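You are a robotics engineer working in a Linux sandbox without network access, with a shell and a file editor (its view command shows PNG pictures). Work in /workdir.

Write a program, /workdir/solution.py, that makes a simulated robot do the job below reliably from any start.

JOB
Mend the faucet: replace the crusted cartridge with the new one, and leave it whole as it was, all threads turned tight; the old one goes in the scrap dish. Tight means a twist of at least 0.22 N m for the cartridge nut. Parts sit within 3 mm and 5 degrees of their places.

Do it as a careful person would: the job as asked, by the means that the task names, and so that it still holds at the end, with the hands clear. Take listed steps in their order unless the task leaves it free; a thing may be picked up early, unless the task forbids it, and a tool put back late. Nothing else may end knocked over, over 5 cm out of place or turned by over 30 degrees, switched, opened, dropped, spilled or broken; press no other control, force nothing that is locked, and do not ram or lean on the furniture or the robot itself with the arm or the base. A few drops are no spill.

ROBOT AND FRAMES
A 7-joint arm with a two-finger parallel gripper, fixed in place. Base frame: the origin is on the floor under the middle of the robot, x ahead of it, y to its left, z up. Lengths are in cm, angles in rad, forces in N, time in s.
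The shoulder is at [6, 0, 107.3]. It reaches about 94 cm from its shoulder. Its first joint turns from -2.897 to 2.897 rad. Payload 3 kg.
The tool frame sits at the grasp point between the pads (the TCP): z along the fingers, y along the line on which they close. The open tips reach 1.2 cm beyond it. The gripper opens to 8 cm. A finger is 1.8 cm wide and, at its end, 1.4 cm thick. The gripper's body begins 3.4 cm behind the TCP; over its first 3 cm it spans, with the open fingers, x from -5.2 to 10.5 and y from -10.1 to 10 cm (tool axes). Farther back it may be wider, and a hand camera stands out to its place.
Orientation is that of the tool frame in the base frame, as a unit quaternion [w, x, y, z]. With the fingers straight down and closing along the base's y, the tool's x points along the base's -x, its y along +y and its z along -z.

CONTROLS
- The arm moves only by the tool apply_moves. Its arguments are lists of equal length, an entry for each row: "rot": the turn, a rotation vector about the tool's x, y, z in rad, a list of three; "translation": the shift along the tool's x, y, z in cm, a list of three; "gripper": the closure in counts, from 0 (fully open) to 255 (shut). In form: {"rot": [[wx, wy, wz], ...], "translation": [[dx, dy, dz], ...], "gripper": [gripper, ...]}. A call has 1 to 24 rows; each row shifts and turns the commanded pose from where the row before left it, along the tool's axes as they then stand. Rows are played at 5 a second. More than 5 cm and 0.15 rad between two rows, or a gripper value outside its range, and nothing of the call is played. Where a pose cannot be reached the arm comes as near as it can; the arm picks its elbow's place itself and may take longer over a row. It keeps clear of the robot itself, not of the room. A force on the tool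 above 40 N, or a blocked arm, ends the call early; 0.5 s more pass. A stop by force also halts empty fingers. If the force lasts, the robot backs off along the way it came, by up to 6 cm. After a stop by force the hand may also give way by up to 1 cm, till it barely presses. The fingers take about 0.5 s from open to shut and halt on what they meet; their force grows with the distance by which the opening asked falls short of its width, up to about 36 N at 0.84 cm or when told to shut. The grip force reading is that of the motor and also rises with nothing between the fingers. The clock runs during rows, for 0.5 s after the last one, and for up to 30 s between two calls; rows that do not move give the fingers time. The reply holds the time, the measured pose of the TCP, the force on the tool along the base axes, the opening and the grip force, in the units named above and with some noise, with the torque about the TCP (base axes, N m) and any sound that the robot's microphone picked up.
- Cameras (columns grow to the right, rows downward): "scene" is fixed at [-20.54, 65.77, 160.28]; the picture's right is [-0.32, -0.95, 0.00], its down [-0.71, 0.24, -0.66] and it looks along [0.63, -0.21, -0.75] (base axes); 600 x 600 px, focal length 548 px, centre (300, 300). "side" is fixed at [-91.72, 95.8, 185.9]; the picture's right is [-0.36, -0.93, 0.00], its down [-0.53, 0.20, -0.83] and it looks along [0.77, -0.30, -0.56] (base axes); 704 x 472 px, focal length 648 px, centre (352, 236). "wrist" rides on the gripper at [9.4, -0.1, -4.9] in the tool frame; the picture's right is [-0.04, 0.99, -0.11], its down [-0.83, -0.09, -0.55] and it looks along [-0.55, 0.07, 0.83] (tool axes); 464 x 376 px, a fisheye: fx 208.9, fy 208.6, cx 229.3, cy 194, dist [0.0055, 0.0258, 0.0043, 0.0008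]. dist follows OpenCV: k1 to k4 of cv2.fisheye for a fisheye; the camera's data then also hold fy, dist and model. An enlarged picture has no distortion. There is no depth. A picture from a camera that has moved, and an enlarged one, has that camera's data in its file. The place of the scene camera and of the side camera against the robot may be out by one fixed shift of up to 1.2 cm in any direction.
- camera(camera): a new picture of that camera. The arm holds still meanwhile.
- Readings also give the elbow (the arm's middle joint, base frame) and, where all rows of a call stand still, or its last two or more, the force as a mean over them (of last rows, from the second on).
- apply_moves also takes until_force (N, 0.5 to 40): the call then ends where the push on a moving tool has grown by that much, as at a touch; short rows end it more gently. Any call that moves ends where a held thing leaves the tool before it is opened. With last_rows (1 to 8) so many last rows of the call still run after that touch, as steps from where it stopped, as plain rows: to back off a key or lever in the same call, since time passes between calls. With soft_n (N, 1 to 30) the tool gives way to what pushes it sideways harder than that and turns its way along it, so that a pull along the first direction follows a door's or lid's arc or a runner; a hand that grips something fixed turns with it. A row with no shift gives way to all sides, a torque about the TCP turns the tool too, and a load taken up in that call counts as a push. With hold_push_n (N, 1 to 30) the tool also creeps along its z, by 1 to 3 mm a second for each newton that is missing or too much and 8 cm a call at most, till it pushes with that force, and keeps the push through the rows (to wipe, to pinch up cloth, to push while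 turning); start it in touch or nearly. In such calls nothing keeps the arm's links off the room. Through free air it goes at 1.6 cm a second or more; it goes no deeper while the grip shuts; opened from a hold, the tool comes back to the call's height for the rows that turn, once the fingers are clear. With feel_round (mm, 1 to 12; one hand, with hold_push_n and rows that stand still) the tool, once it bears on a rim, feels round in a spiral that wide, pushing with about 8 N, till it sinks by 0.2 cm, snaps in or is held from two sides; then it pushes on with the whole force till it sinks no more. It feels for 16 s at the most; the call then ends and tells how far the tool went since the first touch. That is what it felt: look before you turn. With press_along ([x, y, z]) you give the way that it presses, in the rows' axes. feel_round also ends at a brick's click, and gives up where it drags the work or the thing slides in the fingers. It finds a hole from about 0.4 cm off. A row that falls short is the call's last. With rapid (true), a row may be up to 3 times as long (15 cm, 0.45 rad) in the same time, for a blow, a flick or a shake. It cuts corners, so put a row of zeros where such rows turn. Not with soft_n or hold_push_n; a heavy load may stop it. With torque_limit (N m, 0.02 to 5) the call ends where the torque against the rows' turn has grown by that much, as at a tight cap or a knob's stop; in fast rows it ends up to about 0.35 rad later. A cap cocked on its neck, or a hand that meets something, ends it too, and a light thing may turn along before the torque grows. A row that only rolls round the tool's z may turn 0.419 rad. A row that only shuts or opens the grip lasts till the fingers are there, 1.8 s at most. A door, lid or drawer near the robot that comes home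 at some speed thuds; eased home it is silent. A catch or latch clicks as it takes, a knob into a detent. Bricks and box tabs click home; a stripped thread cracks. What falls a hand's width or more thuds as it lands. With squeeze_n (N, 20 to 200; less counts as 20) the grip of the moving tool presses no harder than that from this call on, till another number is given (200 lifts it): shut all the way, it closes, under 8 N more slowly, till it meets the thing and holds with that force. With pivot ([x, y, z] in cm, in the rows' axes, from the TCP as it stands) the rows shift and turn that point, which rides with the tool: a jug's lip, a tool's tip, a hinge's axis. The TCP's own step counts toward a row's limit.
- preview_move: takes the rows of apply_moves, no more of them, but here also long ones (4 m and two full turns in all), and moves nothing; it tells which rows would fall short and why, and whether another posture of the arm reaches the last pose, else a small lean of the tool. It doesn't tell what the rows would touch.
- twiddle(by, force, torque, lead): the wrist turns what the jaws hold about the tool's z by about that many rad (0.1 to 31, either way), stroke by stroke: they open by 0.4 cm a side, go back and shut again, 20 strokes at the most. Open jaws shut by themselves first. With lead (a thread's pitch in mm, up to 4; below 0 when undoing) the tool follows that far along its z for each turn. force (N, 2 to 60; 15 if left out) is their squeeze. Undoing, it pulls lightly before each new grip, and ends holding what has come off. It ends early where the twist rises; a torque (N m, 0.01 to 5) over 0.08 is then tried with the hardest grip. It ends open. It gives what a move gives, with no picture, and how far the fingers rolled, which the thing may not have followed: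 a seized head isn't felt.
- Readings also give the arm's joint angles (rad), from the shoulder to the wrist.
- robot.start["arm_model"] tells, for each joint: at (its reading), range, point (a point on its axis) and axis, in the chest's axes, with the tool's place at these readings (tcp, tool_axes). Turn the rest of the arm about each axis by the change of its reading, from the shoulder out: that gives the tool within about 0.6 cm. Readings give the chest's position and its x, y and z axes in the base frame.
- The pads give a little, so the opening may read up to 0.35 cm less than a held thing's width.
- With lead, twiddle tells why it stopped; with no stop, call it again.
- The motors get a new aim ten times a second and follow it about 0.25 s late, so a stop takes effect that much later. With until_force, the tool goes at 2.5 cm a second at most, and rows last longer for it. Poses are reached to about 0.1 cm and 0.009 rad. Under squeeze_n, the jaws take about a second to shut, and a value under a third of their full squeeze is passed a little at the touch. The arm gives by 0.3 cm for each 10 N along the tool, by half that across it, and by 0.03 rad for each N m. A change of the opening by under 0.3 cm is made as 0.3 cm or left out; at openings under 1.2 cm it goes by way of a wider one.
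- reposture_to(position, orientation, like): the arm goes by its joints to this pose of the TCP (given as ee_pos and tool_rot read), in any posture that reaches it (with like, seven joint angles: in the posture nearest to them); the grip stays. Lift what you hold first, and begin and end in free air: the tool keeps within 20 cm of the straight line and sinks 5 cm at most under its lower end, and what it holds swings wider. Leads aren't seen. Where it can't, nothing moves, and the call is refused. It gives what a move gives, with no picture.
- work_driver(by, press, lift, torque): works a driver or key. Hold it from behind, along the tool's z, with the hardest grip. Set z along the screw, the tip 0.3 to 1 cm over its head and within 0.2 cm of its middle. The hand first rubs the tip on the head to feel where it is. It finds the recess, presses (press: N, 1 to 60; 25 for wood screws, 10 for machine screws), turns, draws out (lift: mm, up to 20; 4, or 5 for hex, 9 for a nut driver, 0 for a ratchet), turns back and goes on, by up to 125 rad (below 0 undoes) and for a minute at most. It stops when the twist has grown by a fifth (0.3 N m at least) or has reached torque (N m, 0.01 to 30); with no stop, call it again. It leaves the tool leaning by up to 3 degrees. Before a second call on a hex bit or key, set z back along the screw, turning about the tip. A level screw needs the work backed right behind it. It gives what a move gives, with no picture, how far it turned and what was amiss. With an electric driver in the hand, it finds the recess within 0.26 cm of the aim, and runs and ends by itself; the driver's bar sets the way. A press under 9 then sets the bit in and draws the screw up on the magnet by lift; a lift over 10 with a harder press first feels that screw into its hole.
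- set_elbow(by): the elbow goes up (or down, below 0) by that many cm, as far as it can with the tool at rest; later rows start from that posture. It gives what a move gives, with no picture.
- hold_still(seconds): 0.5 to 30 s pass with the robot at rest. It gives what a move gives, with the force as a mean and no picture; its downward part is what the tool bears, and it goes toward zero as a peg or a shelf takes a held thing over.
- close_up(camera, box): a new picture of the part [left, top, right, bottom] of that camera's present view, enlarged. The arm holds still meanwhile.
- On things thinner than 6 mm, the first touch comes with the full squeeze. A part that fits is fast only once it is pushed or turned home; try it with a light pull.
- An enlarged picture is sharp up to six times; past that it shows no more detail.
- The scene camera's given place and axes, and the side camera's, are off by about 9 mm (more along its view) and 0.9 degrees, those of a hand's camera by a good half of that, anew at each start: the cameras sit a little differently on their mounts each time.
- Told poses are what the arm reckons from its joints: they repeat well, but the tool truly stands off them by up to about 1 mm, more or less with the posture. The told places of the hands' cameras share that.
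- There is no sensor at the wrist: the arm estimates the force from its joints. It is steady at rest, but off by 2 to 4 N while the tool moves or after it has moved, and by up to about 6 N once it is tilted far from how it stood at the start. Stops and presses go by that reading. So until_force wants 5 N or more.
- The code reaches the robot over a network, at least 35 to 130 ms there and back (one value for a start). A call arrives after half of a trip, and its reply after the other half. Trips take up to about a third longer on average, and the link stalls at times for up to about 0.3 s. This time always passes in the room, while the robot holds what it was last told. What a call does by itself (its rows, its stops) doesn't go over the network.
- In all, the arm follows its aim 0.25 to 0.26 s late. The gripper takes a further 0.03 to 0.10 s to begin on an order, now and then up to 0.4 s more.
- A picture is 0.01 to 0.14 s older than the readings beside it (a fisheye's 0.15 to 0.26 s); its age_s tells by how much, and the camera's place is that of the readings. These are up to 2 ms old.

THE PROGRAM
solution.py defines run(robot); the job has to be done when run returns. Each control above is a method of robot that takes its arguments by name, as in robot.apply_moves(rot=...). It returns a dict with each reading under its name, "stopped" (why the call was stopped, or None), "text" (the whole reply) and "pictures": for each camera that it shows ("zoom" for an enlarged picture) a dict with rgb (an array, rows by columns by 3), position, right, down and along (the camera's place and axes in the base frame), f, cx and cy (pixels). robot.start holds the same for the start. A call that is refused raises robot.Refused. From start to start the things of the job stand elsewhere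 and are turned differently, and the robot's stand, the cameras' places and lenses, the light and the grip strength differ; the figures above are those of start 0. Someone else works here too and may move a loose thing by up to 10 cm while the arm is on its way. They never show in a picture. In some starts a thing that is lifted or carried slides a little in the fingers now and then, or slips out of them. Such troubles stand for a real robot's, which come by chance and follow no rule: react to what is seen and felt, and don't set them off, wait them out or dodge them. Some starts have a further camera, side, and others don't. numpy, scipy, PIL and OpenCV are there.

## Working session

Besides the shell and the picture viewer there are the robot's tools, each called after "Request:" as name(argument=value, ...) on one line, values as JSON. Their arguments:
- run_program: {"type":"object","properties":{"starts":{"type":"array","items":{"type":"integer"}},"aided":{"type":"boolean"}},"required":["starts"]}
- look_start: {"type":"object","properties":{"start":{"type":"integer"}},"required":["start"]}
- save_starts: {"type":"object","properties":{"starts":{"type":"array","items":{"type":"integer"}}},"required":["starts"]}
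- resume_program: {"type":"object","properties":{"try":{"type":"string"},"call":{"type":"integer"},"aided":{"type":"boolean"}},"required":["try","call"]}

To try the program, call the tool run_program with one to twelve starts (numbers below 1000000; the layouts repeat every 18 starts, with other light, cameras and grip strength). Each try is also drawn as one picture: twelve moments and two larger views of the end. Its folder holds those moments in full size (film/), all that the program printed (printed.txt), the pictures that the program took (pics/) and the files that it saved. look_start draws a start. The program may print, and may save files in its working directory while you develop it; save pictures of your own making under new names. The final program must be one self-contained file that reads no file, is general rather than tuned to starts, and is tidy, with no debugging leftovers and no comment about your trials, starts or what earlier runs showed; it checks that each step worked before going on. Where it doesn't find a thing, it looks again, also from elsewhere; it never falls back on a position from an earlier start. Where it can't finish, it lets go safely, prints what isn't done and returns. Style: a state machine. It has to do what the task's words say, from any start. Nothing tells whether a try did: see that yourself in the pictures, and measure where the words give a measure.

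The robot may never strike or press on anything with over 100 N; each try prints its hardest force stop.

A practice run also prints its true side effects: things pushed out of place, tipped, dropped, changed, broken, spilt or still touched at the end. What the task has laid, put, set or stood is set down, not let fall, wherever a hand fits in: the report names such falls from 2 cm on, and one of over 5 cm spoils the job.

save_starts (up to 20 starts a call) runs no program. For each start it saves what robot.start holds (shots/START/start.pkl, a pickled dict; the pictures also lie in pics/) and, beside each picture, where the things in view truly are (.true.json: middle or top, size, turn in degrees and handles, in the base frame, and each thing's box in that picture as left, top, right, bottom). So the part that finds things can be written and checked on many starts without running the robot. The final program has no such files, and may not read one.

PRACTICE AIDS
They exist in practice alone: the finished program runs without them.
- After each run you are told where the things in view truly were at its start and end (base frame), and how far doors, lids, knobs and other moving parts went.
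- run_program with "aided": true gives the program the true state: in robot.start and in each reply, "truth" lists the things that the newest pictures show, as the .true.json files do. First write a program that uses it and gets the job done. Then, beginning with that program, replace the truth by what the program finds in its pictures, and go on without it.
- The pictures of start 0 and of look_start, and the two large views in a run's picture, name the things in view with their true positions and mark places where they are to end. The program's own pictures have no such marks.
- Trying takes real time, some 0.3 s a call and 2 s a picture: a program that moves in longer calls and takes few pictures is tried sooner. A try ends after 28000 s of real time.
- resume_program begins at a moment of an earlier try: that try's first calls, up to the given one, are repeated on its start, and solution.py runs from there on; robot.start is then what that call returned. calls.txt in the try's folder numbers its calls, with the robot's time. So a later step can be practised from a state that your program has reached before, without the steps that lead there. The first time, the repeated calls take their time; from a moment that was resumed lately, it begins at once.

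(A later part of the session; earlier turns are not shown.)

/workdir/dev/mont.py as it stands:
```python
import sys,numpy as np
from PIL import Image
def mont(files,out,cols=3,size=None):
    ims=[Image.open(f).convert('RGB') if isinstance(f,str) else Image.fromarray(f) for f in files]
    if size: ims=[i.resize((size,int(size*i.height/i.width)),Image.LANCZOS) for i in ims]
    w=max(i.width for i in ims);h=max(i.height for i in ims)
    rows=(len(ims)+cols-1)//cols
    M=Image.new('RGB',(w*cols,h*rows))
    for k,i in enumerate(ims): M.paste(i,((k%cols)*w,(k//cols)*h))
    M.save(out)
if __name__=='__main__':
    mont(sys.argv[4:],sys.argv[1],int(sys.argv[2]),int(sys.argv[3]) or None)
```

```bash
cd /workdir && grep -n "def map_top" solution.py && sed -n '/def map_top/,/^class State/p' solution.py
```

```text
1143:    def map_top(self, views):
    def map_top(self, views):
        """Note, for each cell of the bench top, how far it is from the bench's edge."""
        cells = self.cells.reshape(-1, 3)
        votes = np.zeros(len(cells))
        for view in views:
            bare, inside = view.sample(view.colours["bench"], cells)
            votes += np.where(bare, 1, -1) * inside * view.open_to(cells, self.things(), 0.5)
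        top = (votes > 0).reshape(self.inland.shape)
        labels, _ = ndimage.label(ndimage.binary_opening(top, iterations=2))
        largest = np.argwhere(labels == np.bincount(labels[labels > 0]).argmax())
        outline = cv2.convexHull(largest[:, ::-1].astype(np.int32))
        top = cv2.fillConvexPoly(np.zeros(top.shape, np.uint8), outline, 1)
        self.inland = ndimage.distance_transform_edt(top)

    def from_edge(self, points):
        index = (points - self.cells[0, 0])[:, :2]
        return ndimage.map_coordinates(self.inland, index.T, order=1)

    def rearward(self, places):
        """How far these places lie behind the shoulder, where the robot's body cramps the arm."""
        return np.maximum(0, self.arm.shoulder[0] - places[..., 0])

    def cramped(self, tools):
        """How much too far behind the shoulder the wrist is in these poses."""
        return np.maximum(0, self.rearward(self.arm.wrist(tools)) - 12)

    def unhandy(self, places):
        """How far these places lie outside the zone in which the arm works best."""
        off_ring = np.abs(flat_distance(places, self.arm.shoulder) - HANDY_REACH)
        return np.maximum(0, off_ring - 12) + 0.4 * self.rearward(places)

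    def spot_dish(self, views):
        """Take the dish's place from these pictures; returns whether they show it."""
        seen, frame = find_dish(views, self.body.place, self.things(but=self.dish))
        if seen > LIKELY:
            self.dish.frame = frame
        return seen > LIKELY

    def spot_leaflet(self, views):
        seen, frame = find_leaflet(views, self.body.place, self.things(but=self.leaflet))
        if seen > LIKELY:
            self.leaflet.frame = frame
        return seen > LIKELY

    def strays(self, views, colour):
        """The places where these pictures show something on the bench that isn't known."""
        cells = self.cells.reshape(-1, 3) + 2 * UP
        odd, seen = np.zeros(len(cells)), np.zeros(len(cells))
        for view in views:
            behind = cells + (cells - view.eye) * 2 / (view.eye[2] - cells[:, 2:])
            shows, usable = view.sample(view.colours[colour], cells)
            if colour == "blue":
                usable &= view.open_to(cells, self.things(), 0.2)
            else:
                usable &= view.open_to(behind, self.things(), 1.0) & (self.from_edge(behind) > 2)
            odd, seen = odd + (shows & usable), seen + usable
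        share = (odd / (seen + 0.5)).reshape(self.inland.shape) * (self.inland > 0)
        share = ndimage.gaussian_filter(share, 1.2)
        peaks = (share == ndimage.maximum_filter(share, 7)) & (share > 0.15)
        return list(cells[peaks.ravel()][np.argsort(-share[peaks])[:3]])

    # Clearance

    def room(self, shape, frames, but=None, with_top=True):
        """How near this shape, in any of these frames, comes to the things or the bench top."""
        points = placed(frames, shape.skin).reshape(-1, 3)
        least = points[:, 2].min() - self.height if with_top else np.inf
        for thing in self.things(but):
            near = thing.distance(points).min()
            if near < least + 2:
                theirs = placed(inverse(frames), thing.skin).reshape(-1, 3)
                least = min(least, near, shape.distance(theirs).min())
        return least

    def arm_room(self, frame, but=None, with_top=True):
        return min(self.room(HAND, frame, but, with_top),
                   self.room(self.arm.forearm(frame), pose(), but) - 0.5)

    def loose_top(self, points, but):
        """How high a loose thing may stand under these points, wherever it has been moved."""
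        if self.new.frame is None:
            return self.height + TALLEST
        beneath = points * [1, 1, 0] + (self.height + 1.5) * UP
        return max([t.skin[:, 2].max() for t in (self.dish, *self.loose_parts(but))
                    if t.distance(beneath).min() < MOVED_BY + 1], default=self.height)

    def clear_level(self, frame, floor, load, but=None):
        """The least height, from floor up, at which the tool has room in this place."""
        points = placed(frame, load.skin)
        lowest = max(self.loose_top(points, but) + 1, self.height + 2.1)
        floor = max(floor, frame[2, 3] + lowest - points[:, 2].min())
        for height in floor + np.arange(0, 48, 2):
            tool = at_height(frame, height)
            if min(self.room(load, tool, but), self.arm_room(tool, but)) > 2:
                break
        return height

    def route(self, start, goal, load, held):
        """The way from over one pose to over another. A part is carried no higher than need be."""
        ends = start[2, 3], goal[2, 3]
        frames = [start, *self.arm.path(start, at_height(goal, ends[0]), 2.0 if held else 3.0)]
        floor = self.height if held else max(ends)
        needed = np.array([self.clear_level(frame, floor, load, held) for frame in frames])
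        needed[[0, -1]] = np.maximum(needed[[0, -1]], ends)
        rows = np.arange(len(frames))
        heights = (needed - 1.5 * np.maximum(np.abs(rows - rows[:, None]) - 1, 0)).max(1)
        return [at_height(frame, height) for frame, height in zip(frames, heights)]

    def neighbour(self, part):
        """Another part that lies on the bench right beside this one, if there is one."""
        return next((t for t in self.loose_parts(but=part)
                     if t.distance(part.skin).min() < 3 and not self.in_dish(t)), None)

    def fits_round(self, tool, gap, side=UP):
        """Whether the hand, this far open, can come from that side to this pose round a part."""
        way_in = pose(np.outer(np.linspace(0, RUN_UP, 4), side)) @ tool
        return (self.room(fingers(gap), way_in) > 0.1
                and all(self.arm_room(frame) > 0.1 for frame in way_in))

    def takes_along(self, tool, gap, part):
        """Whether the fingers, closing on the part, would catch another loose thing with it."""
        across = np.linspace(-gap / 2, gap / 2, 25)
        between = placed(tool, np.array([(x, y, 1.2) for x in (-0.9, 0.9) for y in across]))
        return any(t.distance(between).min() < 0.1 for t in (self.dish, *self.loose_parts(part)))

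    # Choices

    def lookouts(self, target, height, count):
        """Poses from which the hand camera sees this place, from well-spread sides."""
        points = target + np.vstack([np.eye(3), -np.eye(3)[:2]]) * 1.5
        options = []
        for lift in (0, 5, 10, 18):
            for place in disc(target + (height + lift) * UP, 18, 6):
                for roll in np.linspace(-2.4, 2.4, 9):
                    frame = self.arm.tool(place, roll)
                    view = self.arm.foreseen(frame)
                    sight = unit(target - view.eye)
                    aside = math.acos(min(sight @ view.frame[:3, 2], 1))
                    if aside < 0.55 and self.arm.reaches(frame, spare=2):
                        detour = 1.5 * lift + flat_distance(place, target) + self.rearward(place)
                        cost = aside + 0.02 * detour + 0.05 * abs(roll)
                        options.append([cost, frame, view, sight])
        chosen = []
        while options and len(chosen) < count:
            options.sort(key=first)
            _, frame, view, sight = options.pop(0)
            if (view.open_to(points, self.things(), -0.5).mean() > 0.3
                    and min(self.arm_room(frame), self.room(fingers(WIDEST_GAP), frame)) > 3):
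                chosen.append(frame)
                for option in options:
                    option[0] += 2 * max(0.0, 1 - np.linalg.norm(option[3] - sight))
        return sorted(chosen, key=self.arm.roll, reverse=bool(self.arm.roll(self.arm.aim) > 0))

    def choose_grasp(self, part, for_seat, tried=()):
        """The best reachable and clear grasp: the tool's pose on the part, and the hold."""
        options = []
        for hold in part.kind.holds:
            turns, leans = (np.radians(v).ravel()
                            for v in np.meshgrid(hold.turns, np.arange(-175, 180, 5)))
            grasps = (pose(hold.height * part.size * UP, np.outer(turns, UP)) @ DOWN
                      @ pose(turn=np.outer(leans, [0, 1, 0])))
            tools = part.frame @ grasps
            slant = np.arccos(np.clip(-tools[:, 2, 2], -1, 1))
            left_over = np.abs(leans - np.clip(leans, -0.4, MAX_LEAN))
            cost = (hold.cost + 3 * np.abs(leans) + 8 * left_over + slant
                    + 3 * np.abs(tools[:, 2, 1]) + 0.3 * np.abs(self.arm.roll(tools) - 0.5)
                    + 2 * np.maximum(0, 2 - self.arm.slack(tools)) + 0.3 * self.cramped(tools))
            if for_seat and part is not self.nut:
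                cost += 4 * ~self.arm.reaches(part.seat @ grasps)
            for other in tried:
                cost += 1.5 * turned_alike(tools, other)
            usable = np.flatnonzero((slant < MAX_LEAN) & self.arm.reaches(tools)
                                    & ((leans == 0) | (not part.on_axis)))
            options += [(cost[i], grasps[i], hold) for i in usable]
        best = (np.inf, None, None)
        for cost, grasp, hold in sorted(options, key=first):
            if cost >= best[0]:
                break
            tool, gap = part.frame @ grasp, gap_for(hold.width * part.size)
            if self.fits_round(tool, gap) and not self.takes_along(tool, gap, part):
                crowding = max(0.0, 2 - self.arm_room(tool, but=part))
                if not part.on_axis:
                    crowding += 3 * max(0.0, 0.7 - self.room(fingers(gap), tool, part, False))
                best = min(best, (cost + crowding, grasp, hold), key=first)
        return best[1:]

    def catches(self, part, tried):
        """Reachable poses that pinch the part: by its middle, by an end, or across its rim."""
        leans = DOWN @ pose(turn=np.outer(np.linspace(-0.4, MAX_LEAN, 8), [0, 1, 0]))
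        turns = (headings(36)[:, None] @ leans).reshape(-1, 4, 4)
        endwise = turns[np.abs(turns[:, :3, 1] @ part.frame[:3, 2]) > 0.96]
        middles = [place + height * UP for height in (0, 0.5, 1)
                   for place in (part.middle, (part.skin.min(0) + part.skin.max(0)) / 2)]
        ends = placed(part.frame, np.outer((0.4, part.shape.skin[:, 2].max() - 0.4), UP))
        for places, ways, short_by in ((middles, turns, (0, 0.7)), (ends, turns, (0, 0.5, 0.9)),
                                       (middles[:2], endwise, (1.3, 1.8, 2.3))):
            tools = np.vstack([spread_over(places, ways @ pose(-s * UP)) for s in short_by])
            tools = tools[self.arm.reaches(tools)]
            costs = np.array([part.width_in(tool) for tool in tools])
            for other in tried:
                costs += 3 * turned_alike(tools, other)
            yield from tools[np.argsort(costs, kind="stable")]

    def choose_drag(self, part, tried=()):
        """For a part that can't be grasped well: where to catch it, and where to drag it."""
        arm = self.arm
        tool = next((t for t in self.catches(part, tried)
                     if self.fits_round(t, WIDEST_GAP, -t[:3, 2])
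                     and not self.takes_along(t, WIDEST_GAP, part)), None)
        if tool is None:
            raise Trouble("there is no room to grasp it")
        load = Shape(1.0).add(fingers(part.width_in(tool)))
        load.add(part.shape, inverse(tool) @ part.frame)
        options = []
        for angle in np.arange(24) * math.pi / 12:
            way = pose(np.outer((2, 4, 6, 8), level(angle))) @ tool
            for count, frame in enumerate(way):
                room = min(self.room(load, frame, part, with_top=False),
                           self.arm_room(frame, part, with_top=False))
                place = frame[:3, 3]
                if (room < 0.05 or not arm.reaches(frame, flexion=-0.25)
                        or self.from_edge(place[None])[0] < 5):
                    break
                options.append((self.unhandy(place) - 3 * min(room, 3) - count, frame))
        if not options:
            raise Trouble("there is no room to move it")
        return tool, min(options, key=first)[1]

    def stances(self, part, in_hand):
        """Tool poses that put the held part down on the origin: upright, or else on its side."""
        swing = turn_between(in_hand[:3, 2], -UP)
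        load = np.vstack([placed(in_hand, part.shape.skin), fingers(self.arm.gap).skin])
        tilts = sorted(np.linspace(0, math.pi, 33),
                       key=lambda t: t if t < RIGHTS_ITSELF else 1 + abs(t - math.pi / 2))
        for lean in np.linalg.norm(swing) - tilts:
            tool = DOWN @ pose(turn=lean * unit(swing))
            middle = placed(tool @ in_hand, part.centre[None])[0]
            tool[:3, 3] = -middle[0], -middle[1], -placed(tool, load)[:, 2].min()
            if abs(lean) < MAX_LEAN and placed(tool, HAND.skin)[:, 2].min() > 0.5:
                yield tool

    def can_right(self, part, frame):
        """Whether a part that lies on its side like this can be grasped so as to stand it up."""
        arm, top = self.arm, frame[:3, 2]
        grip = frame[:3, 3] + part.kind.holds[0].height * top
        tool = pose(grip, math.atan2(top[1], top[0]) * UP) @ DOWN @ pose(turn=(0, 0.7, 0))
        return (arm.reaches(tool, spare=2, flexion=0.25) and abs(arm.roll(tool)) < 2.2
                and not self.cramped(tool) and self.arm_room(tool, part, with_top=False) > 2)

    def choose_set_down(self, part, in_hand, spots, berth):
        """A reachable pose, if any, that puts the part on one of these spots, best first."""
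        best = (np.inf, None)
        for stance in self.stances(part, in_hand):
            on_side = tilt(stance @ in_hand) > RIGHTS_ITSELF
            for rank, spot in enumerate(spots):
                tools = pose(spot) @ headings(18) @ stance
                tools = tools[self.arm.reaches(tools, spare=1)]
                costs = 0.02 * rank + 0.3 * (np.abs(self.arm.roll(tools)) + self.cramped(tools))
                for cost, tool in sorted(zip(costs, tools), key=first):
                    if cost < best[0]:
                        cost += self.crowding(part, tool @ in_hand, tool, berth)
                        cost += 5 * (on_side and not self.can_right(part, tool @ in_hand))
                        best = min(best, (cost, tool), key=first)
            if best[1] is not None:
                break
        return best[1]

    def crowding(self, part, frame, tool, berth):
        """How much room is lacking round the hand and round the part that it sets down."""
        spare = self.arm_room(tool, but=part, with_top=False)
        opened = fingers(gap_for(self.arm.gap))
        clear = min(self.room(part.shape, raised(frame, 0.1), but=part, with_top=False),
                    self.from_edge(placed(frame, part.shape.skin)).min())
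        if spare < 0.5 or clear < 0 or self.room(opened, raised(tool, 0.5), but=part) < 0.2:
            return np.inf
        return max(0.0, 3 - spare) + max(0.0, berth - clear)

    def free_spots(self, part):
        """Places to park a part: near, handy, and away from the edge and from everything else."""
        spots = disc(self.body.place, 40, 2.5)
        apart = np.min([t.distance(spots + h * UP) for t in self.things(but=part) for h in (1, 6)]
                       + [flat_distance(spots, place) - 3 for place in self.shunned], axis=0)
        from_edge = self.from_edge(spots)
        cost = (0.15 * flat_distance(spots, part.middle) + np.maximum(0, 11 - apart)
                + np.maximum(0, 12 - from_edge) - 0.1 * from_edge + self.unhandy(spots))
        usable = (apart > 5) & (from_edge > 5) & (self.unhandy(spots) < 6)
        return spots[usable][np.argsort(cost[usable])[:30]]


# ----------------------------------------------------------------- the job

SQUEEZE = 28            # N
LIGHT_SQUEEZE = 20      # N
TOUCH = 6               # N
LIGHT_PULL = 7          # N
THREAD_PITCH = 1.5      # mm
STROKE = 3.0            # rad by which the wrist undoes the nut at one go
NUT_TORQUE = 0.38       # N m
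BINDING = 1.4           # N m at which undoing is broken off
ASKEW = 0.06            # rad by which a fitted part may be turned
ATTEMPTS = 12           # grasps, and setbacks, allowed for one step
BALKS = 2               # failures to put a part in, after which it is looked at afresh
DETOURS = 4             # times that further steps may be put in


class State(Enum):
```

```bash
cd /workdir && sed -n '/^class State/,$p' solution.py | head -c 29500
```

```text
class State(Enum):
    SURVEY = auto()
    MEASURE = auto()
    NEXT_STEP = auto()
    SEEK = auto()
    APPROACH = auto()
    MAKE_ROOM = auto()
    DRAG = auto()
    GRIP = auto()
    UNSCREW = auto()
    LIFT = auto()
    PARK = auto()
    SCRAP = auto()
    INSERT = auto()
    PRESS = auto()
    TIGHTEN = auto()
    RELEASE = auto()
    VERIFY = auto()
    CHECK_STEM = auto()
    UNTWIST = auto()
    WITHDRAW = auto()
    GIVE_UP = auto()
    END = auto()


# What follows on the states that are not tried again after a setback.
NOT_REPEATED = {State.CHECK_STEM: State.NEXT_STEP, State.GIVE_UP: State.WITHDRAW,
                State.WITHDRAW: State.END}


class Goal(Enum):
    BENCH = "set aside"
    DISH = "put in the scrap dish"
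    SEAT = "fitted"


class Job:
    """The state machine. Each state is a method of the same name that returns the next state."""

    def __init__(self, robot):
        self.robot, self.arm = robot, Arm(robot)
        self.bench = None
        self.overview = []      # wide pictures of the bench
        self.steps = None       # what is still to do, as (part, goal)
        self.in_hand = None     # the held part's frame, seen from the tool
        self.hold = None        # where on the part the fingers close
        self.tried = []         # the grasps used in this step
        self.secured = False    # whether the hand has set, pushed or turned the part home
        self.clings = False     # whether it has to be stripped off a finger, on its seat
        self.setbacks = 0       # in this step
        self.misses = 0         # approaches since the fingers last came round the part
        self.balks = 0          # times that the part wouldn't go in from the present grip
        self.detours = 0        # how often further steps had to be put in

    def run(self):
        state = State.SURVEY
        while state is not State.END:
            try:
                state = getattr(self, state.name.lower())()
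            except (Trouble, self.robot.Refused, ValueError) as trouble:
                state = self.recover(state, trouble)

    def recover(self, state, trouble):
        """The state to go on with after a failed check, a refused call or a fit without data."""
        print(f"{state.name.lower()} ({self.part.name if self.steps else 'faucet'}): {trouble}")
        self.setbacks += 1
        if state in NOT_REPEATED:
            return NOT_REPEATED[state]
        if isinstance(trouble, Dropped):
            self.part.frame = self.arm.frame @ self.in_hand
        if self.setbacks > ATTEMPTS:
            return State.GIVE_UP
        if not self.steps:
            return State.SURVEY
        if self.arm.twisted and state is not State.UNTWIST:
            return State.UNTWIST
        return State.LIFT if self.arm.holding else State.SEEK

    @property
    def part(self):
        return self.steps[0][0]

    @property
    def goal(self):
        return self.steps[0][1]

    @property
    def width(self):
        return self.hold.width * self.part.size

    # Moving about

    def travel(self, goal):
        """Go up as far as need be, across, and gently down to the goal."""
        arm, held = self.arm, self.part if self.arm.holding else None
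        if np.allclose(arm.aim, goal, atol=0.002):
            return
        load = Shape(1.0).add(fingers(arm.gap))
        if held:
            load.add(held.shape, self.in_hand)
        way = self.bench.route(arm.aim, goal, load, held)
        arm.move(way[0], 1.5 if held else 3.0)
        arm.raise_elbow()
        arm.follow(way[1:])
        arm.settle(way[-1], tolerance=0.15)
        if way[-1][2, 3] > goal[2, 3] + 8:
            arm.move(raised(goal, 6), 2.0)
        arm.move(goal, 0.6, until_force=10)
        if held:
            held.frame = arm.frame @ self.in_hand

    def stand_off(self):
        """Take the empty hand up out of the way. A leaning one is brought upright first."""
        arm, bench = self.arm, self.bench
        if tilt(arm.aim @ DOWN) > 0.3:
            tool = arm.within_reach(arm.tool(arm.aim[:3, 3], arm.roll(arm.aim))[None])[0]
            self.travel(at_height(tool, bench.clear_level(tool, tool[2, 3], fingers(arm.gap))))
        arm.rise_to(bench.height + 26)

    def above(self, tool, part, margin=1.0):
        """The tool's pose, raised until the fingertips are clear of the part's top."""
        tips = placed(tool, fingers(WIDEST_GAP).skin)[:, 2].min()
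        return raised(tool, max(0.0, part.skin[:, 2].max() + margin - tips))

    def views_from(self, lookouts, points=None):
        views = []
        for lookout in lookouts:
            self.travel(lookout)
            views.append(self.arm.wide_view() if points is None else self.arm.close_view(points))
        return views

    def reach_round(self, tool):
        """Bring the open fingers to this pose; returns whether they touch something there."""
        touches = self.arm.feel(tool, 0.4, 8)
        if touches and np.linalg.norm((self.arm.frame - tool)[:3, 3]) > 0.5:
            raise Trouble("the fingers met something on their way round it")
        return touches

    def pinch(self):
        """Close the fingers on the part, and check by their gap that they have it."""
        arm = self.arm
        arm.open(self.width + 0.45, gently=True)
        arm.shut(SQUEEZE + 2 * min(len(self.tried) - 1, 3))
        if abs(arm.gap - self.width) > 0.55:
            raise Trouble("the fingers didn't close on it")
        arm.holding = True

    # Looking

    def look_down_on(self, place, roll):
        """Three wide pictures from side by side, high above this place."""
        arm, views = self.arm, []
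        outward = arm.outward(place)
        reach = flat_distance(place, arm.shoulder)
        middle = place + 40 * UP + (np.clip(reach - 4, 38, 64) - reach) * outward
        arm.rise_to(middle[2])
        for side in (-15, 0, 15):
            arm.move(arm.tool(middle + side * np.cross(UP, outward), roll - arm.mid_roll), 4.0)
            views.append(arm.wide_view())
        return views

    def sweeps(self, place):
        """Wide pictures of the bench: round this place, then toward either end."""
        bench = self.bench
        yield self.views_from(bench.lookouts(place, 26, 3)
                              or bench.lookouts(place + 12 * UP, 16, 3))
        for aside in placed(bench.body.frame, np.array([(-25, 0, 2), (25, 0, 2)])):
            yield self.views_from(bench.lookouts(aside, 32, 2))

    def locate_dish(self, views):
        """Find the dish in these pictures, and failing that from elsewhere."""
        bench = self.bench
        if not any(bench.spot_dish(v) for v in chain([views], self.sweeps(bench.body.place))):
            raise Trouble("the scrap dish is not to be seen")

    def is_bare(self, points):
        """Whether the bench is free under and round these points, as far as can be seen."""
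        view = self.arm.wide_view()
        cells = disc(self.bench.below(points.mean(0)), 10, 0.7)
        cells = cells[flat_distance(cells[:, None], points).min(1) < 2]
        bare, inside = view.sample(view.colours["bench"], cells)
        return (~bare & inside & view.open_to(cells, self.bench.things(), 0.6)).mean() < 0.08

    def confirm(self, part):
        """Check that the part is where it is thought to be, and correct small errors."""
        arm, others = self.arm, self.bench.things(but=part)
        if arm.foreseen(arm.frame).open_to(part.skin, others).mean() < 0.3:
            return
        views = [arm.close_view(part.skin)]
        turn = 0 if part.kind.is_round else 0.05
        spread = (*(PLAY_IN_SEAT if part.on_axis else PLAY_ON_TOP), turn)
        seen, frame = search(part.shape, part.frame[None].repeat(4, 0), views, spread, 0.25, others)
        if seen < (SURE if part.on_axis else LIKELY):
            raise Trouble("it is not where it was")
        part.frame = frame

    def inspect_grip(self):
        """See how the part sits in the fingers, in which it may have slid."""
        part, tool = self.part, self.arm.frame
        part.frame = tool @ self.in_hand
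        views = [self.arm.close_view(part.skin, margin=25)]
        turn = 0 if part.kind.is_round or self.hold.flats else 0.05
        guesses = part.frame[None].repeat(16, 0)
        kept = search(part.shape, guesses[:4], views, (0.2, 0.2, 0, 0, 0, turn), 0.25)
        slid = search(part.shape, guesses, views, (0.4, 0.4, 0.6, 0.12, 0.12, 2 * turn), 0.4)
        seen, part.frame = slid if slid[0] > kept[0] + 0.04 else kept
        if seen > SURE:
            self.in_hand = inverse(tool) @ part.frame
        return seen > SURE

    def on_a_finger(self):
        """Whether the part has gone along with one of the opened fingers."""
        part, arm = self.part, self.arm
        sides = pose(np.outer((-0.5, 0.5), (0, arm.gap - self.width, 0)))
        guesses = (arm.frame @ sides @ self.in_hand).repeat(8, 0)
        views = [arm.close_view(placed(guesses, part.shape.skin).reshape(-1, 3))]
        return search(part.shape, guesses, views, (0.3,) * 3 + (0.06,) * 3, 0.3)[0] > SURE

    def study(self, place):
        """Look at a place from several sides; returns the belief in the part, and its frame."""
        part, bench = self.part, self.bench
        near_faucet = flat_distance(place, bench.body.place) < 20
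        lookouts = bench.lookouts(place, max(11, near_faucet * (bench.height + 20 - place[2])), 3)
        if len(lookouts) < 2:
            return 0.0, None
        reach = np.linalg.norm(part.shape.skin - part.centre, axis=1).max() + 1.5
        views = self.views_from(lookouts, place + np.vstack([np.eye(3), -np.eye(3)]) * reach)
        seen, frame = find_part(part, views, place, bench.height, bench.things())
        blue = colour_share(disc(part.centre, 1.2, 0.6), frame[None], views, "blue")[0]
        mistaken = blue < 0.15 if part is bench.new else blue > 0.6
        return 0.0 if mistaken else seen, frame

    def hiding_places(self, last):
        """Where to look for the part, the likeliest places first."""
        bench = self.bench
        yield last
        for count, views in enumerate(self.sweeps(last)):
            bench.spot_dish(views)
            yield from bench.strays(views, "blue" if self.part is bench.new else "odd")
            if count == 0:
                top = self.clear_height() + (0.5 if self.part.kind is CARTRIDGE_KIND else -1.5)
                yield np.array([*bench.body.place[:2], top])
                yield bench.dish.place + 2 * UP
                corners = np.array([(x, y, 2.3) for x in (4, -4) for y in (-4, 4)])
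                yield from placed(bench.body.frame, corners)

    # States

    def survey(self):
        """Find the faucet with a fixed camera, then look at the bench from high above it."""
        arm, again = self.arm, self.setbacks
        arm.rise_to(arm.home[2, 3])
        arm.move(arm.home)
        cameras = [name for name in ("scene", "side") if name in self.robot.start["pictures"]]
        camera = cameras[again % len(cameras)]
        view = View(self.robot.camera(camera=camera)["pictures"][camera])
        places = np.vstack([disc((*arm.shoulder[:2], h), 90, 1.2) for h in BENCH_HEIGHTS])
        seen, faucet = find_faucet([view], places, 2.0)
        for _ in range(2):
            self.overview = self.look_down_on(faucet[:3, 3], roll=0.6 * math.sin(2 * again))
            near = np.vstack([disc(faucet[:3, 3] + h * UP, 8, 1.0) for h in range(-6, 7, 2)])
            seen, faucet = find_faucet(self.overview, near, 1.0)
            if seen > LIKELY:
                break
            seen, faucet = 0.0, find_faucet(self.overview, places, 2.0)[1]
        if seen < LIKELY:
            raise Trouble("it is not to be seen")
        self.bench = Bench(arm, faucet, USUAL_SIZE)
        if not self.bench.spot_leaflet(self.overview) and again < 2:
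            raise Trouble("its leaflet, which the arm must avoid, is not to be seen")
        return State.MEASURE

    def measure(self):
        """Fit the faucet's place and size, and the hand camera's seat, from all round."""
        arm, bench = self.arm, self.bench
        top = raised(bench.body.frame, 12)[:3, 3]
        lookouts = []
        for roll, lean, away in ((2.3, 0, 20), (1.15, -0.3, 5), (0, 0.35, 16), (-1.15, -0.2, 12),
                                 (-2.3, 0, 4)):
            upright = arm.tool(top, roll)
            options = (upright @ pose(turn=(0, lean * share, 0)) @ pose(-(away + more) * UP)
                       for more in (0, 4, 8, 14) for share in (1, 0.5, 0))
            lookouts += [next((f for f in options
                               if arm.reaches(f, spare=1) and bench.arm_room(f) > 4), None)]
        extent = placed(bench.body.frame, np.vstack([disc(0 * UP, 7, 3.5), disc(13 * UP, 3, 3)]))
        views = self.views_from([f for f in lookouts if f is not None], extent)
        faucet, size = measure_faucet(views + self.overview, bench.body.frame, arm.mount)
        if len(views) < 3 or score(FAUCET.scaled(size), faucet, views) < (LIKELY + SURE) / 2:
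            arm.mount.error = pose()
            raise Trouble("its pictures don't agree")
        bench.set_faucet(faucet, size)
        bench.spot_leaflet(self.overview)
        self.locate_dish(self.overview)
        bench.map_top(self.overview)
        for place in bench.strays(self.overview, "blue")[:1]:
            bench.new.frame = pose(bench.below(place))
        covers = [bench.lever, bench.shroud, bench.nut]
        self.steps = ([(part, Goal.BENCH) for part in covers] + [(bench.old, Goal.DISH)]
                      + [(part, Goal.SEAT) for part in [bench.new, *covers[::-1]]])
        return State.NEXT_STEP

    def next_step(self):
        self.in_hand, self.tried, self.secured = None, [], False
        self.setbacks = self.misses = 0
        if not self.steps:
            print("The faucet is mended.")
            return State.WITHDRAW
        roughly_known = self.part is self.bench.new and not self.part.on_axis
        return State.SEEK if roughly_known else State.APPROACH

    def seek(self):
        """Find a part whose place is not known well."""
        part, bench, arm = self.part, self.bench, self.arm
        last = bench.below(bench.body.place if part.frame is None else part.middle) + 2 * UP
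        if arm.gap > 0.3:
            arm.open(gap_for(arm.gap), gently=True)
        arm.back_off(5)
        if self.in_hand is not None and arm.gap > 0.3 and self.on_a_finger():
            self.pinch()
            self.clings = True
            raise Trouble("it clings to a finger")
        if arm.twisted:
            return State.UNTWIST
        self.stand_off()
        arm.open()
        part.frame, best = None, (0.0, None)
        for count, place in enumerate(self.hiding_places(last)):
            best = max(best, self.study(place), key=first)
            if best[0] > max(0.5, 0.62 - 0.04 * count):
                part.frame = best[1]
                return State.VERIFY
        print(f"The {part.name} is nowhere to be seen.")
        return State.GIVE_UP

    def approach(self):
        """Bring the open fingers round the part, looking on the way that it is still there."""
        part, arm = self.part, self.arm
        if len(self.tried) >= ATTEMPTS:
            return State.GIVE_UP
        self.in_hand, self.secured = None, False
        grasp, self.hold = self.bench.choose_grasp(part, self.goal is Goal.SEAT, self.tried)
        if grasp is None or (self.misses > 2 and not part.on_axis):
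            return State.MAKE_ROOM
        self.tried.append(part.frame @ grasp)
        self.misses += 1
        if not self.bench.fits_round(self.above(part.frame @ grasp, part), arm.gap):
            arm.open(gap_for(self.width))
        self.travel(self.above(part.frame @ grasp, part))
        self.confirm(part)
        arm.open(gap_for(self.width))
        arm.settle(self.above(part.frame @ grasp, part), tolerance=0.15)
        touches = self.reach_round(part.frame @ grasp)
        if not part.on_axis:
            self.confirm(part)
        if not touches:
            arm.settle(part.frame @ grasp, tolerance=0.07)
        return State.GRIP

    def make_room(self):
        """If another loose part lies in the fingers' way, that one is set aside first."""
        self.misses = 0
        neighbour = self.bench.neighbour(self.part)
        if neighbour is None or self.detours >= DETOURS:
            return State.DRAG
        self.detours += 1
        self.steps.insert(0, (neighbour, Goal.BENCH))
        return State.NEXT_STEP

    def drag(self):
        """Catch the part any way and slide it out to where it can be grasped."""
        part, arm = self.part, self.arm
        start, end = self.bench.choose_drag(part, self.tried)
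        self.tried.append(start)
        self.travel(start @ pose(-RUN_UP * UP))
        self.reach_round(start)
        arm.open(part.width_in(start) + 0.45, gently=True)
        arm.shut(LIGHT_SQUEEZE)
        arm.feel(raised(end, 0.1), 0.5, 10)
        part.frame = arm.frame @ inverse(start) @ part.frame
        return State.SEEK

    def grip(self):
        part, arm = self.part, self.arm
        self.clings, self.misses, self.balks = False, 0, 0
        self.pinch()
        self.in_hand = inverse(arm.frame) @ part.frame
        return State.UNSCREW if part is self.bench.nut and part.on_axis else State.LIFT

    def unscrew(self):
        """Turn the nut stroke by stroke, drawing on it lightly, until it comes off its thread."""
        part, arm = self.part, self.arm
        start = arm.frame[:3, 3]
        self.in_hand[:2, 3] = 0
        lead = 0.1 * THREAD_PITCH * STROKE / (2 * math.pi)
        for stroke in range(1, 13):
            turned = arm.tool(arm.frame[:3, 3] + (lead + 0.12) * UP, -STROKE / 2)
            if arm.play(arm.path(arm.aim, turned), torque_limit=BINDING):
                raise Trouble("it binds on its thread")
            if not arm.feel(raised(arm.aim, 1.2), 0.15, LIGHT_PULL):
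                return State.LIFT
            arm.open(gap_for(self.width))
            risen = min(stroke * lead, part.kind.rest - part.over_seat)
            wound_up = arm.tool(start + risen * UP, STROKE / 2)
            arm.move(wound_up)
            arm.settle(wound_up, tolerance=0.07)
            self.pinch()
        raise Trouble("it doesn't come off its thread")

    def lift(self):
        """Draw the part straight up, see how it is held, and decide where it goes."""
        part, arm = self.part, self.arm
        part.frame = arm.frame @ self.in_hand
        on_faucet = flat_distance(part.middle, self.bench.body.place) < 3.5
        clear = self.clear_height() if on_faucet else self.bench.height + 2
        top = arm.aim[2, 3] + clear - part.skin[:, 2].min()
        if on_faucet:
            arm.rise_to(min(top, arm.aim[2, 3] + 1.6), 0.15)
        arm.rise_to(top, 0.6)
        goal = Goal.SEAT if self.clings else self.goal
        if self.balks >= BALKS:
            goal = Goal.BENCH
        if goal is Goal.SEAT and self.seat_pose() is not None:
            return State.INSERT
        self.inspect_grip()
        return State.SCRAP if goal is Goal.DISH else State.PARK

    def clear_height(self):
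        """The height at which the held part's foot is clear of the faucet."""
        bench = self.bench
        return 1 + max(t.skin[:, 2].max() for t in bench.things(but=self.part)
                       if flat_distance(t.place, bench.body.place) < 1)

    def seat_pose(self):
        """The tool's pose with the held part in its seat; None if this grip won't do."""
        part, arm, bench = self.part, self.arm, self.bench
        tools = part.seat @ headings(36 if part.kind.is_round else 1) @ inverse(self.in_hand)
        tools = tools[arm.reaches(tools) & (tools[:, 2, 2] < -math.cos(0.15))]
        if part is bench.nut:
            tools = sorted(tools, key=lambda tool: abs(arm.roll(tool) - 0.5))
        return next((tool for tool in tools if bench.arm_room(tool, but=part) > 0
                     and bench.room(fingers(arm.gap), tool, but=part) > 0), None)

    def set_down(self, tool):
        """Lower the part until it bears on something."""
        self.arm.move(raised(tool, 2), 0.6, until_force=8)
        if not self.arm.feel(raised(tool, -1.0), 0.15, TOUCH):
            raise Trouble("it met nothing to stand on")
        if self.arm.frame[2, 3] > tool[2, 3] + 1.2:
            self.balks += 1
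            raise Trouble("it met something on the way down")
        self.part.frame = raised(self.arm.frame, tool[2, 3] - self.arm.frame[2, 3]) @ self.in_hand

    def park(self):
        """Stand the part on a free spot of the bench."""
        part, bench = self.part, self.bench
        tool = bench.choose_set_down(part, self.in_hand, bench.free_spots(part), berth=6)
        if tool is None:
            raise Trouble("there is no room to set it down")
        footprint = placed(tool @ self.in_hand, part.shape.skin)
        bench.shunned.append(footprint.mean(0))
        self.travel(raised(tool, 8))
        if not self.is_bare(footprint):
            raise Trouble("something lies where it was to stand")
        self.set_down(tool)
        bench.shunned.pop()
        return State.RELEASE

    def scrap(self):
        """Stand the part in the dish, having looked that the dish is still there."""
        part, bench = self.part, self.bench
        floor = bench.dish.place + DISH_FLOOR * UP
        tool = bench.choose_set_down(part, self.in_hand, [floor], berth=0)
        if tool is None:
            return State.PARK
        self.travel(raised(tool, 6))
        self.locate_dish([self.arm.wide_view()])
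        if flat_distance(bench.dish.place, floor) > 1:
            raise Trouble("the dish has moved")
        self.travel(raised(tool, 6))
        self.set_down(tool)
        self.secured = True
        return State.RELEASE

    def insert(self):
        """Lower the part onto its seat, feeling round for the way in if it catches."""
        part, arm = self.part, self.arm
        self.travel(raised(self.seat_pose(), self.clear_height() - part.seat[2, 3]))
        tool = self.seat_pose() if self.inspect_grip() else None
        if tool is None:
            return State.PARK
        arm.settle(raised(tool, self.clear_height() - part.seat[2, 3]), tolerance=0.06)
        mouth = raised(tool, part.kind.entry * part.size + 0.4)
        if not arm.feel(mouth, 0.4, TOUCH):
            arm.settle(mouth)
            arm.feel(raised(tool, -0.6), 0.15, TOUCH)
        for _ in range(2):
            if arm.frame[2, 3] - tool[2, 3] > part.kind.rest + 0.2:
                arm.play([arm.aim] * 4, hold_push_n=12, feel_round=4)
        if arm.frame[2, 3] - tool[2, 3] > part.kind.rest + 0.2:
            self.balks += 1
            raise Trouble("it doesn't go down to its seat")
        part.frame = part.seat
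        if self.goal is not Goal.SEAT:
            return State.RELEASE
        return State.TIGHTEN if part is self.bench.nut else State.PRESS

    def press(self):
        """Push the part home. The shroud and the lever snap on; the cartridge just bottoms."""
        part, arm = self.part, self.arm
        arm.sounds = ""
        for force in (27,) if part is self.bench.new else (20, 29, 36):
            bottomed = arm.feel(raised(arm.aim, -0.6 - 0.045 * force), 0.1, force)
            self.secured = bottomed if part is self.bench.new else "snap" in arm.sounds
            if self.secured:
                break
        return State.RELEASE

    def tighten(self):
        """Run the nut down its thread. One that binds within the first turn is cocked."""
        turned = 0.0
        for _ in range(3):
            stop = self.arm.twiddle(by=24, force=30, lead=THREAD_PITCH, torque=NUT_TORQUE)
            turned += self.arm.reading.get("fingers rolled") or 0.0
            if stop:
                break
        self.secured = "rose to the torque" in stop and turned > 2 * math.pi
        return State.RELEASE

    def release(self):
        part, arm = self.part, self.arm
        self.clings = False
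        arm.open(gap_for(self.width), gently=True)
        arm.back_off(3)
        arm.move(self.above(arm.aim, part, margin=2.5), 1.0)
        arm.open(gently=True)
        self.confirm(part)
        return State.VERIFY if tilt(part.frame) < 0.1 and self.balks < BALKS else State.SEEK

    def verify(self):
        """Go on if the part is where this step wants it; else take it up again."""
        part, bench = self.part, self.bench
        if self.goal is Goal.SEAT:
            done = self.secured and part.on_axis and part.over_seat < 0.25 and part.askew < ASKEW
        elif self.goal is Goal.DISH:
            done = bench.in_dish(part) and (self.secured or self.setbacks > 2)
        else:
            done = (tilt(part.frame) < 0.2 and part.place[2] < bench.height + 0.5
                    and bench.room(part.shape, part.frame, but=part, with_top=False) > 2)
        if not done:
            return State.APPROACH
        print(f"The {part.name} is {self.goal.value}.")
        clamped = self.steps.pop(0) == (bench.nut, Goal.SEAT)
        return State.CHECK_STEM if clamped else State.NEXT_STEP

    def check_stem(self):
        """The nut may have dragged the cartridge round. If so, both are fitted again."""
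        bench, new = self.bench, self.bench.new
        stem = raised(new.seat, new.kind.holds[0].height * new.size)[:3, 3]
        views = [self.arm.close_view(new.skin)]
        views += self.views_from(bench.lookouts(stem, 6, 2), new.skin)
        guesses = new.seat @ pose(turn=np.outer(np.linspace(-0.16, 0.16, 9), UP))
        seen, new.frame = search(new.shape, guesses, views, (*PLAY_IN_SEAT, 0.3), 0.08,
                                 bench.things(but=new), final=0.025)
        if seen > SURE and new.askew > ASKEW and self.detours < DETOURS:
            print("The new cartridge has turned under the nut.")
            self.detours += 1
            self.steps[:0] = [(bench.nut, Goal.BENCH), (new, Goal.SEAT), (bench.nut, Goal.SEAT)]
        return State.NEXT_STEP

    def untwist(self):
        """Free a wrist that has turned over, high above the bench."""
        self.arm.untwist(self.bench.height + 38)
        return State.LIFT if self.arm.holding else State.SEEK

    def give_up(self):
        """Say what is left, and set down what is held."""
        for part, goal in self.steps or ():
            print(f"Not done: the {part.name} is not {goal.value}.")
        if not self.steps:
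            print("Not done: the faucet was not found, and nothing has been touched.")
        if self.arm.holding:
            self.park()
        return State.WITHDRAW

    def withdraw(self):
        """Take the hand away; it opens only once what it holds bears on something."""
        arm, bench = self.arm, self.bench
        if arm.holding:
            arm.feel(at_height(arm.aim, bench.height), 0.3, TOUCH)
        arm.open(gently=True)
        if bench:
            arm.back_off(3)
            arm.rise_to(bench.height + 28)
        return State.END


def run(robot):
    Job(robot).run()
```

```bash
cd /workdir/runs/067_start208/pics && python3 /workdir/dev/mont.py /tmp/m208.png 7 220 $(ls *.png | awk -F_ '$1>=295 && $1<=491')
```

```text
(no output)
```

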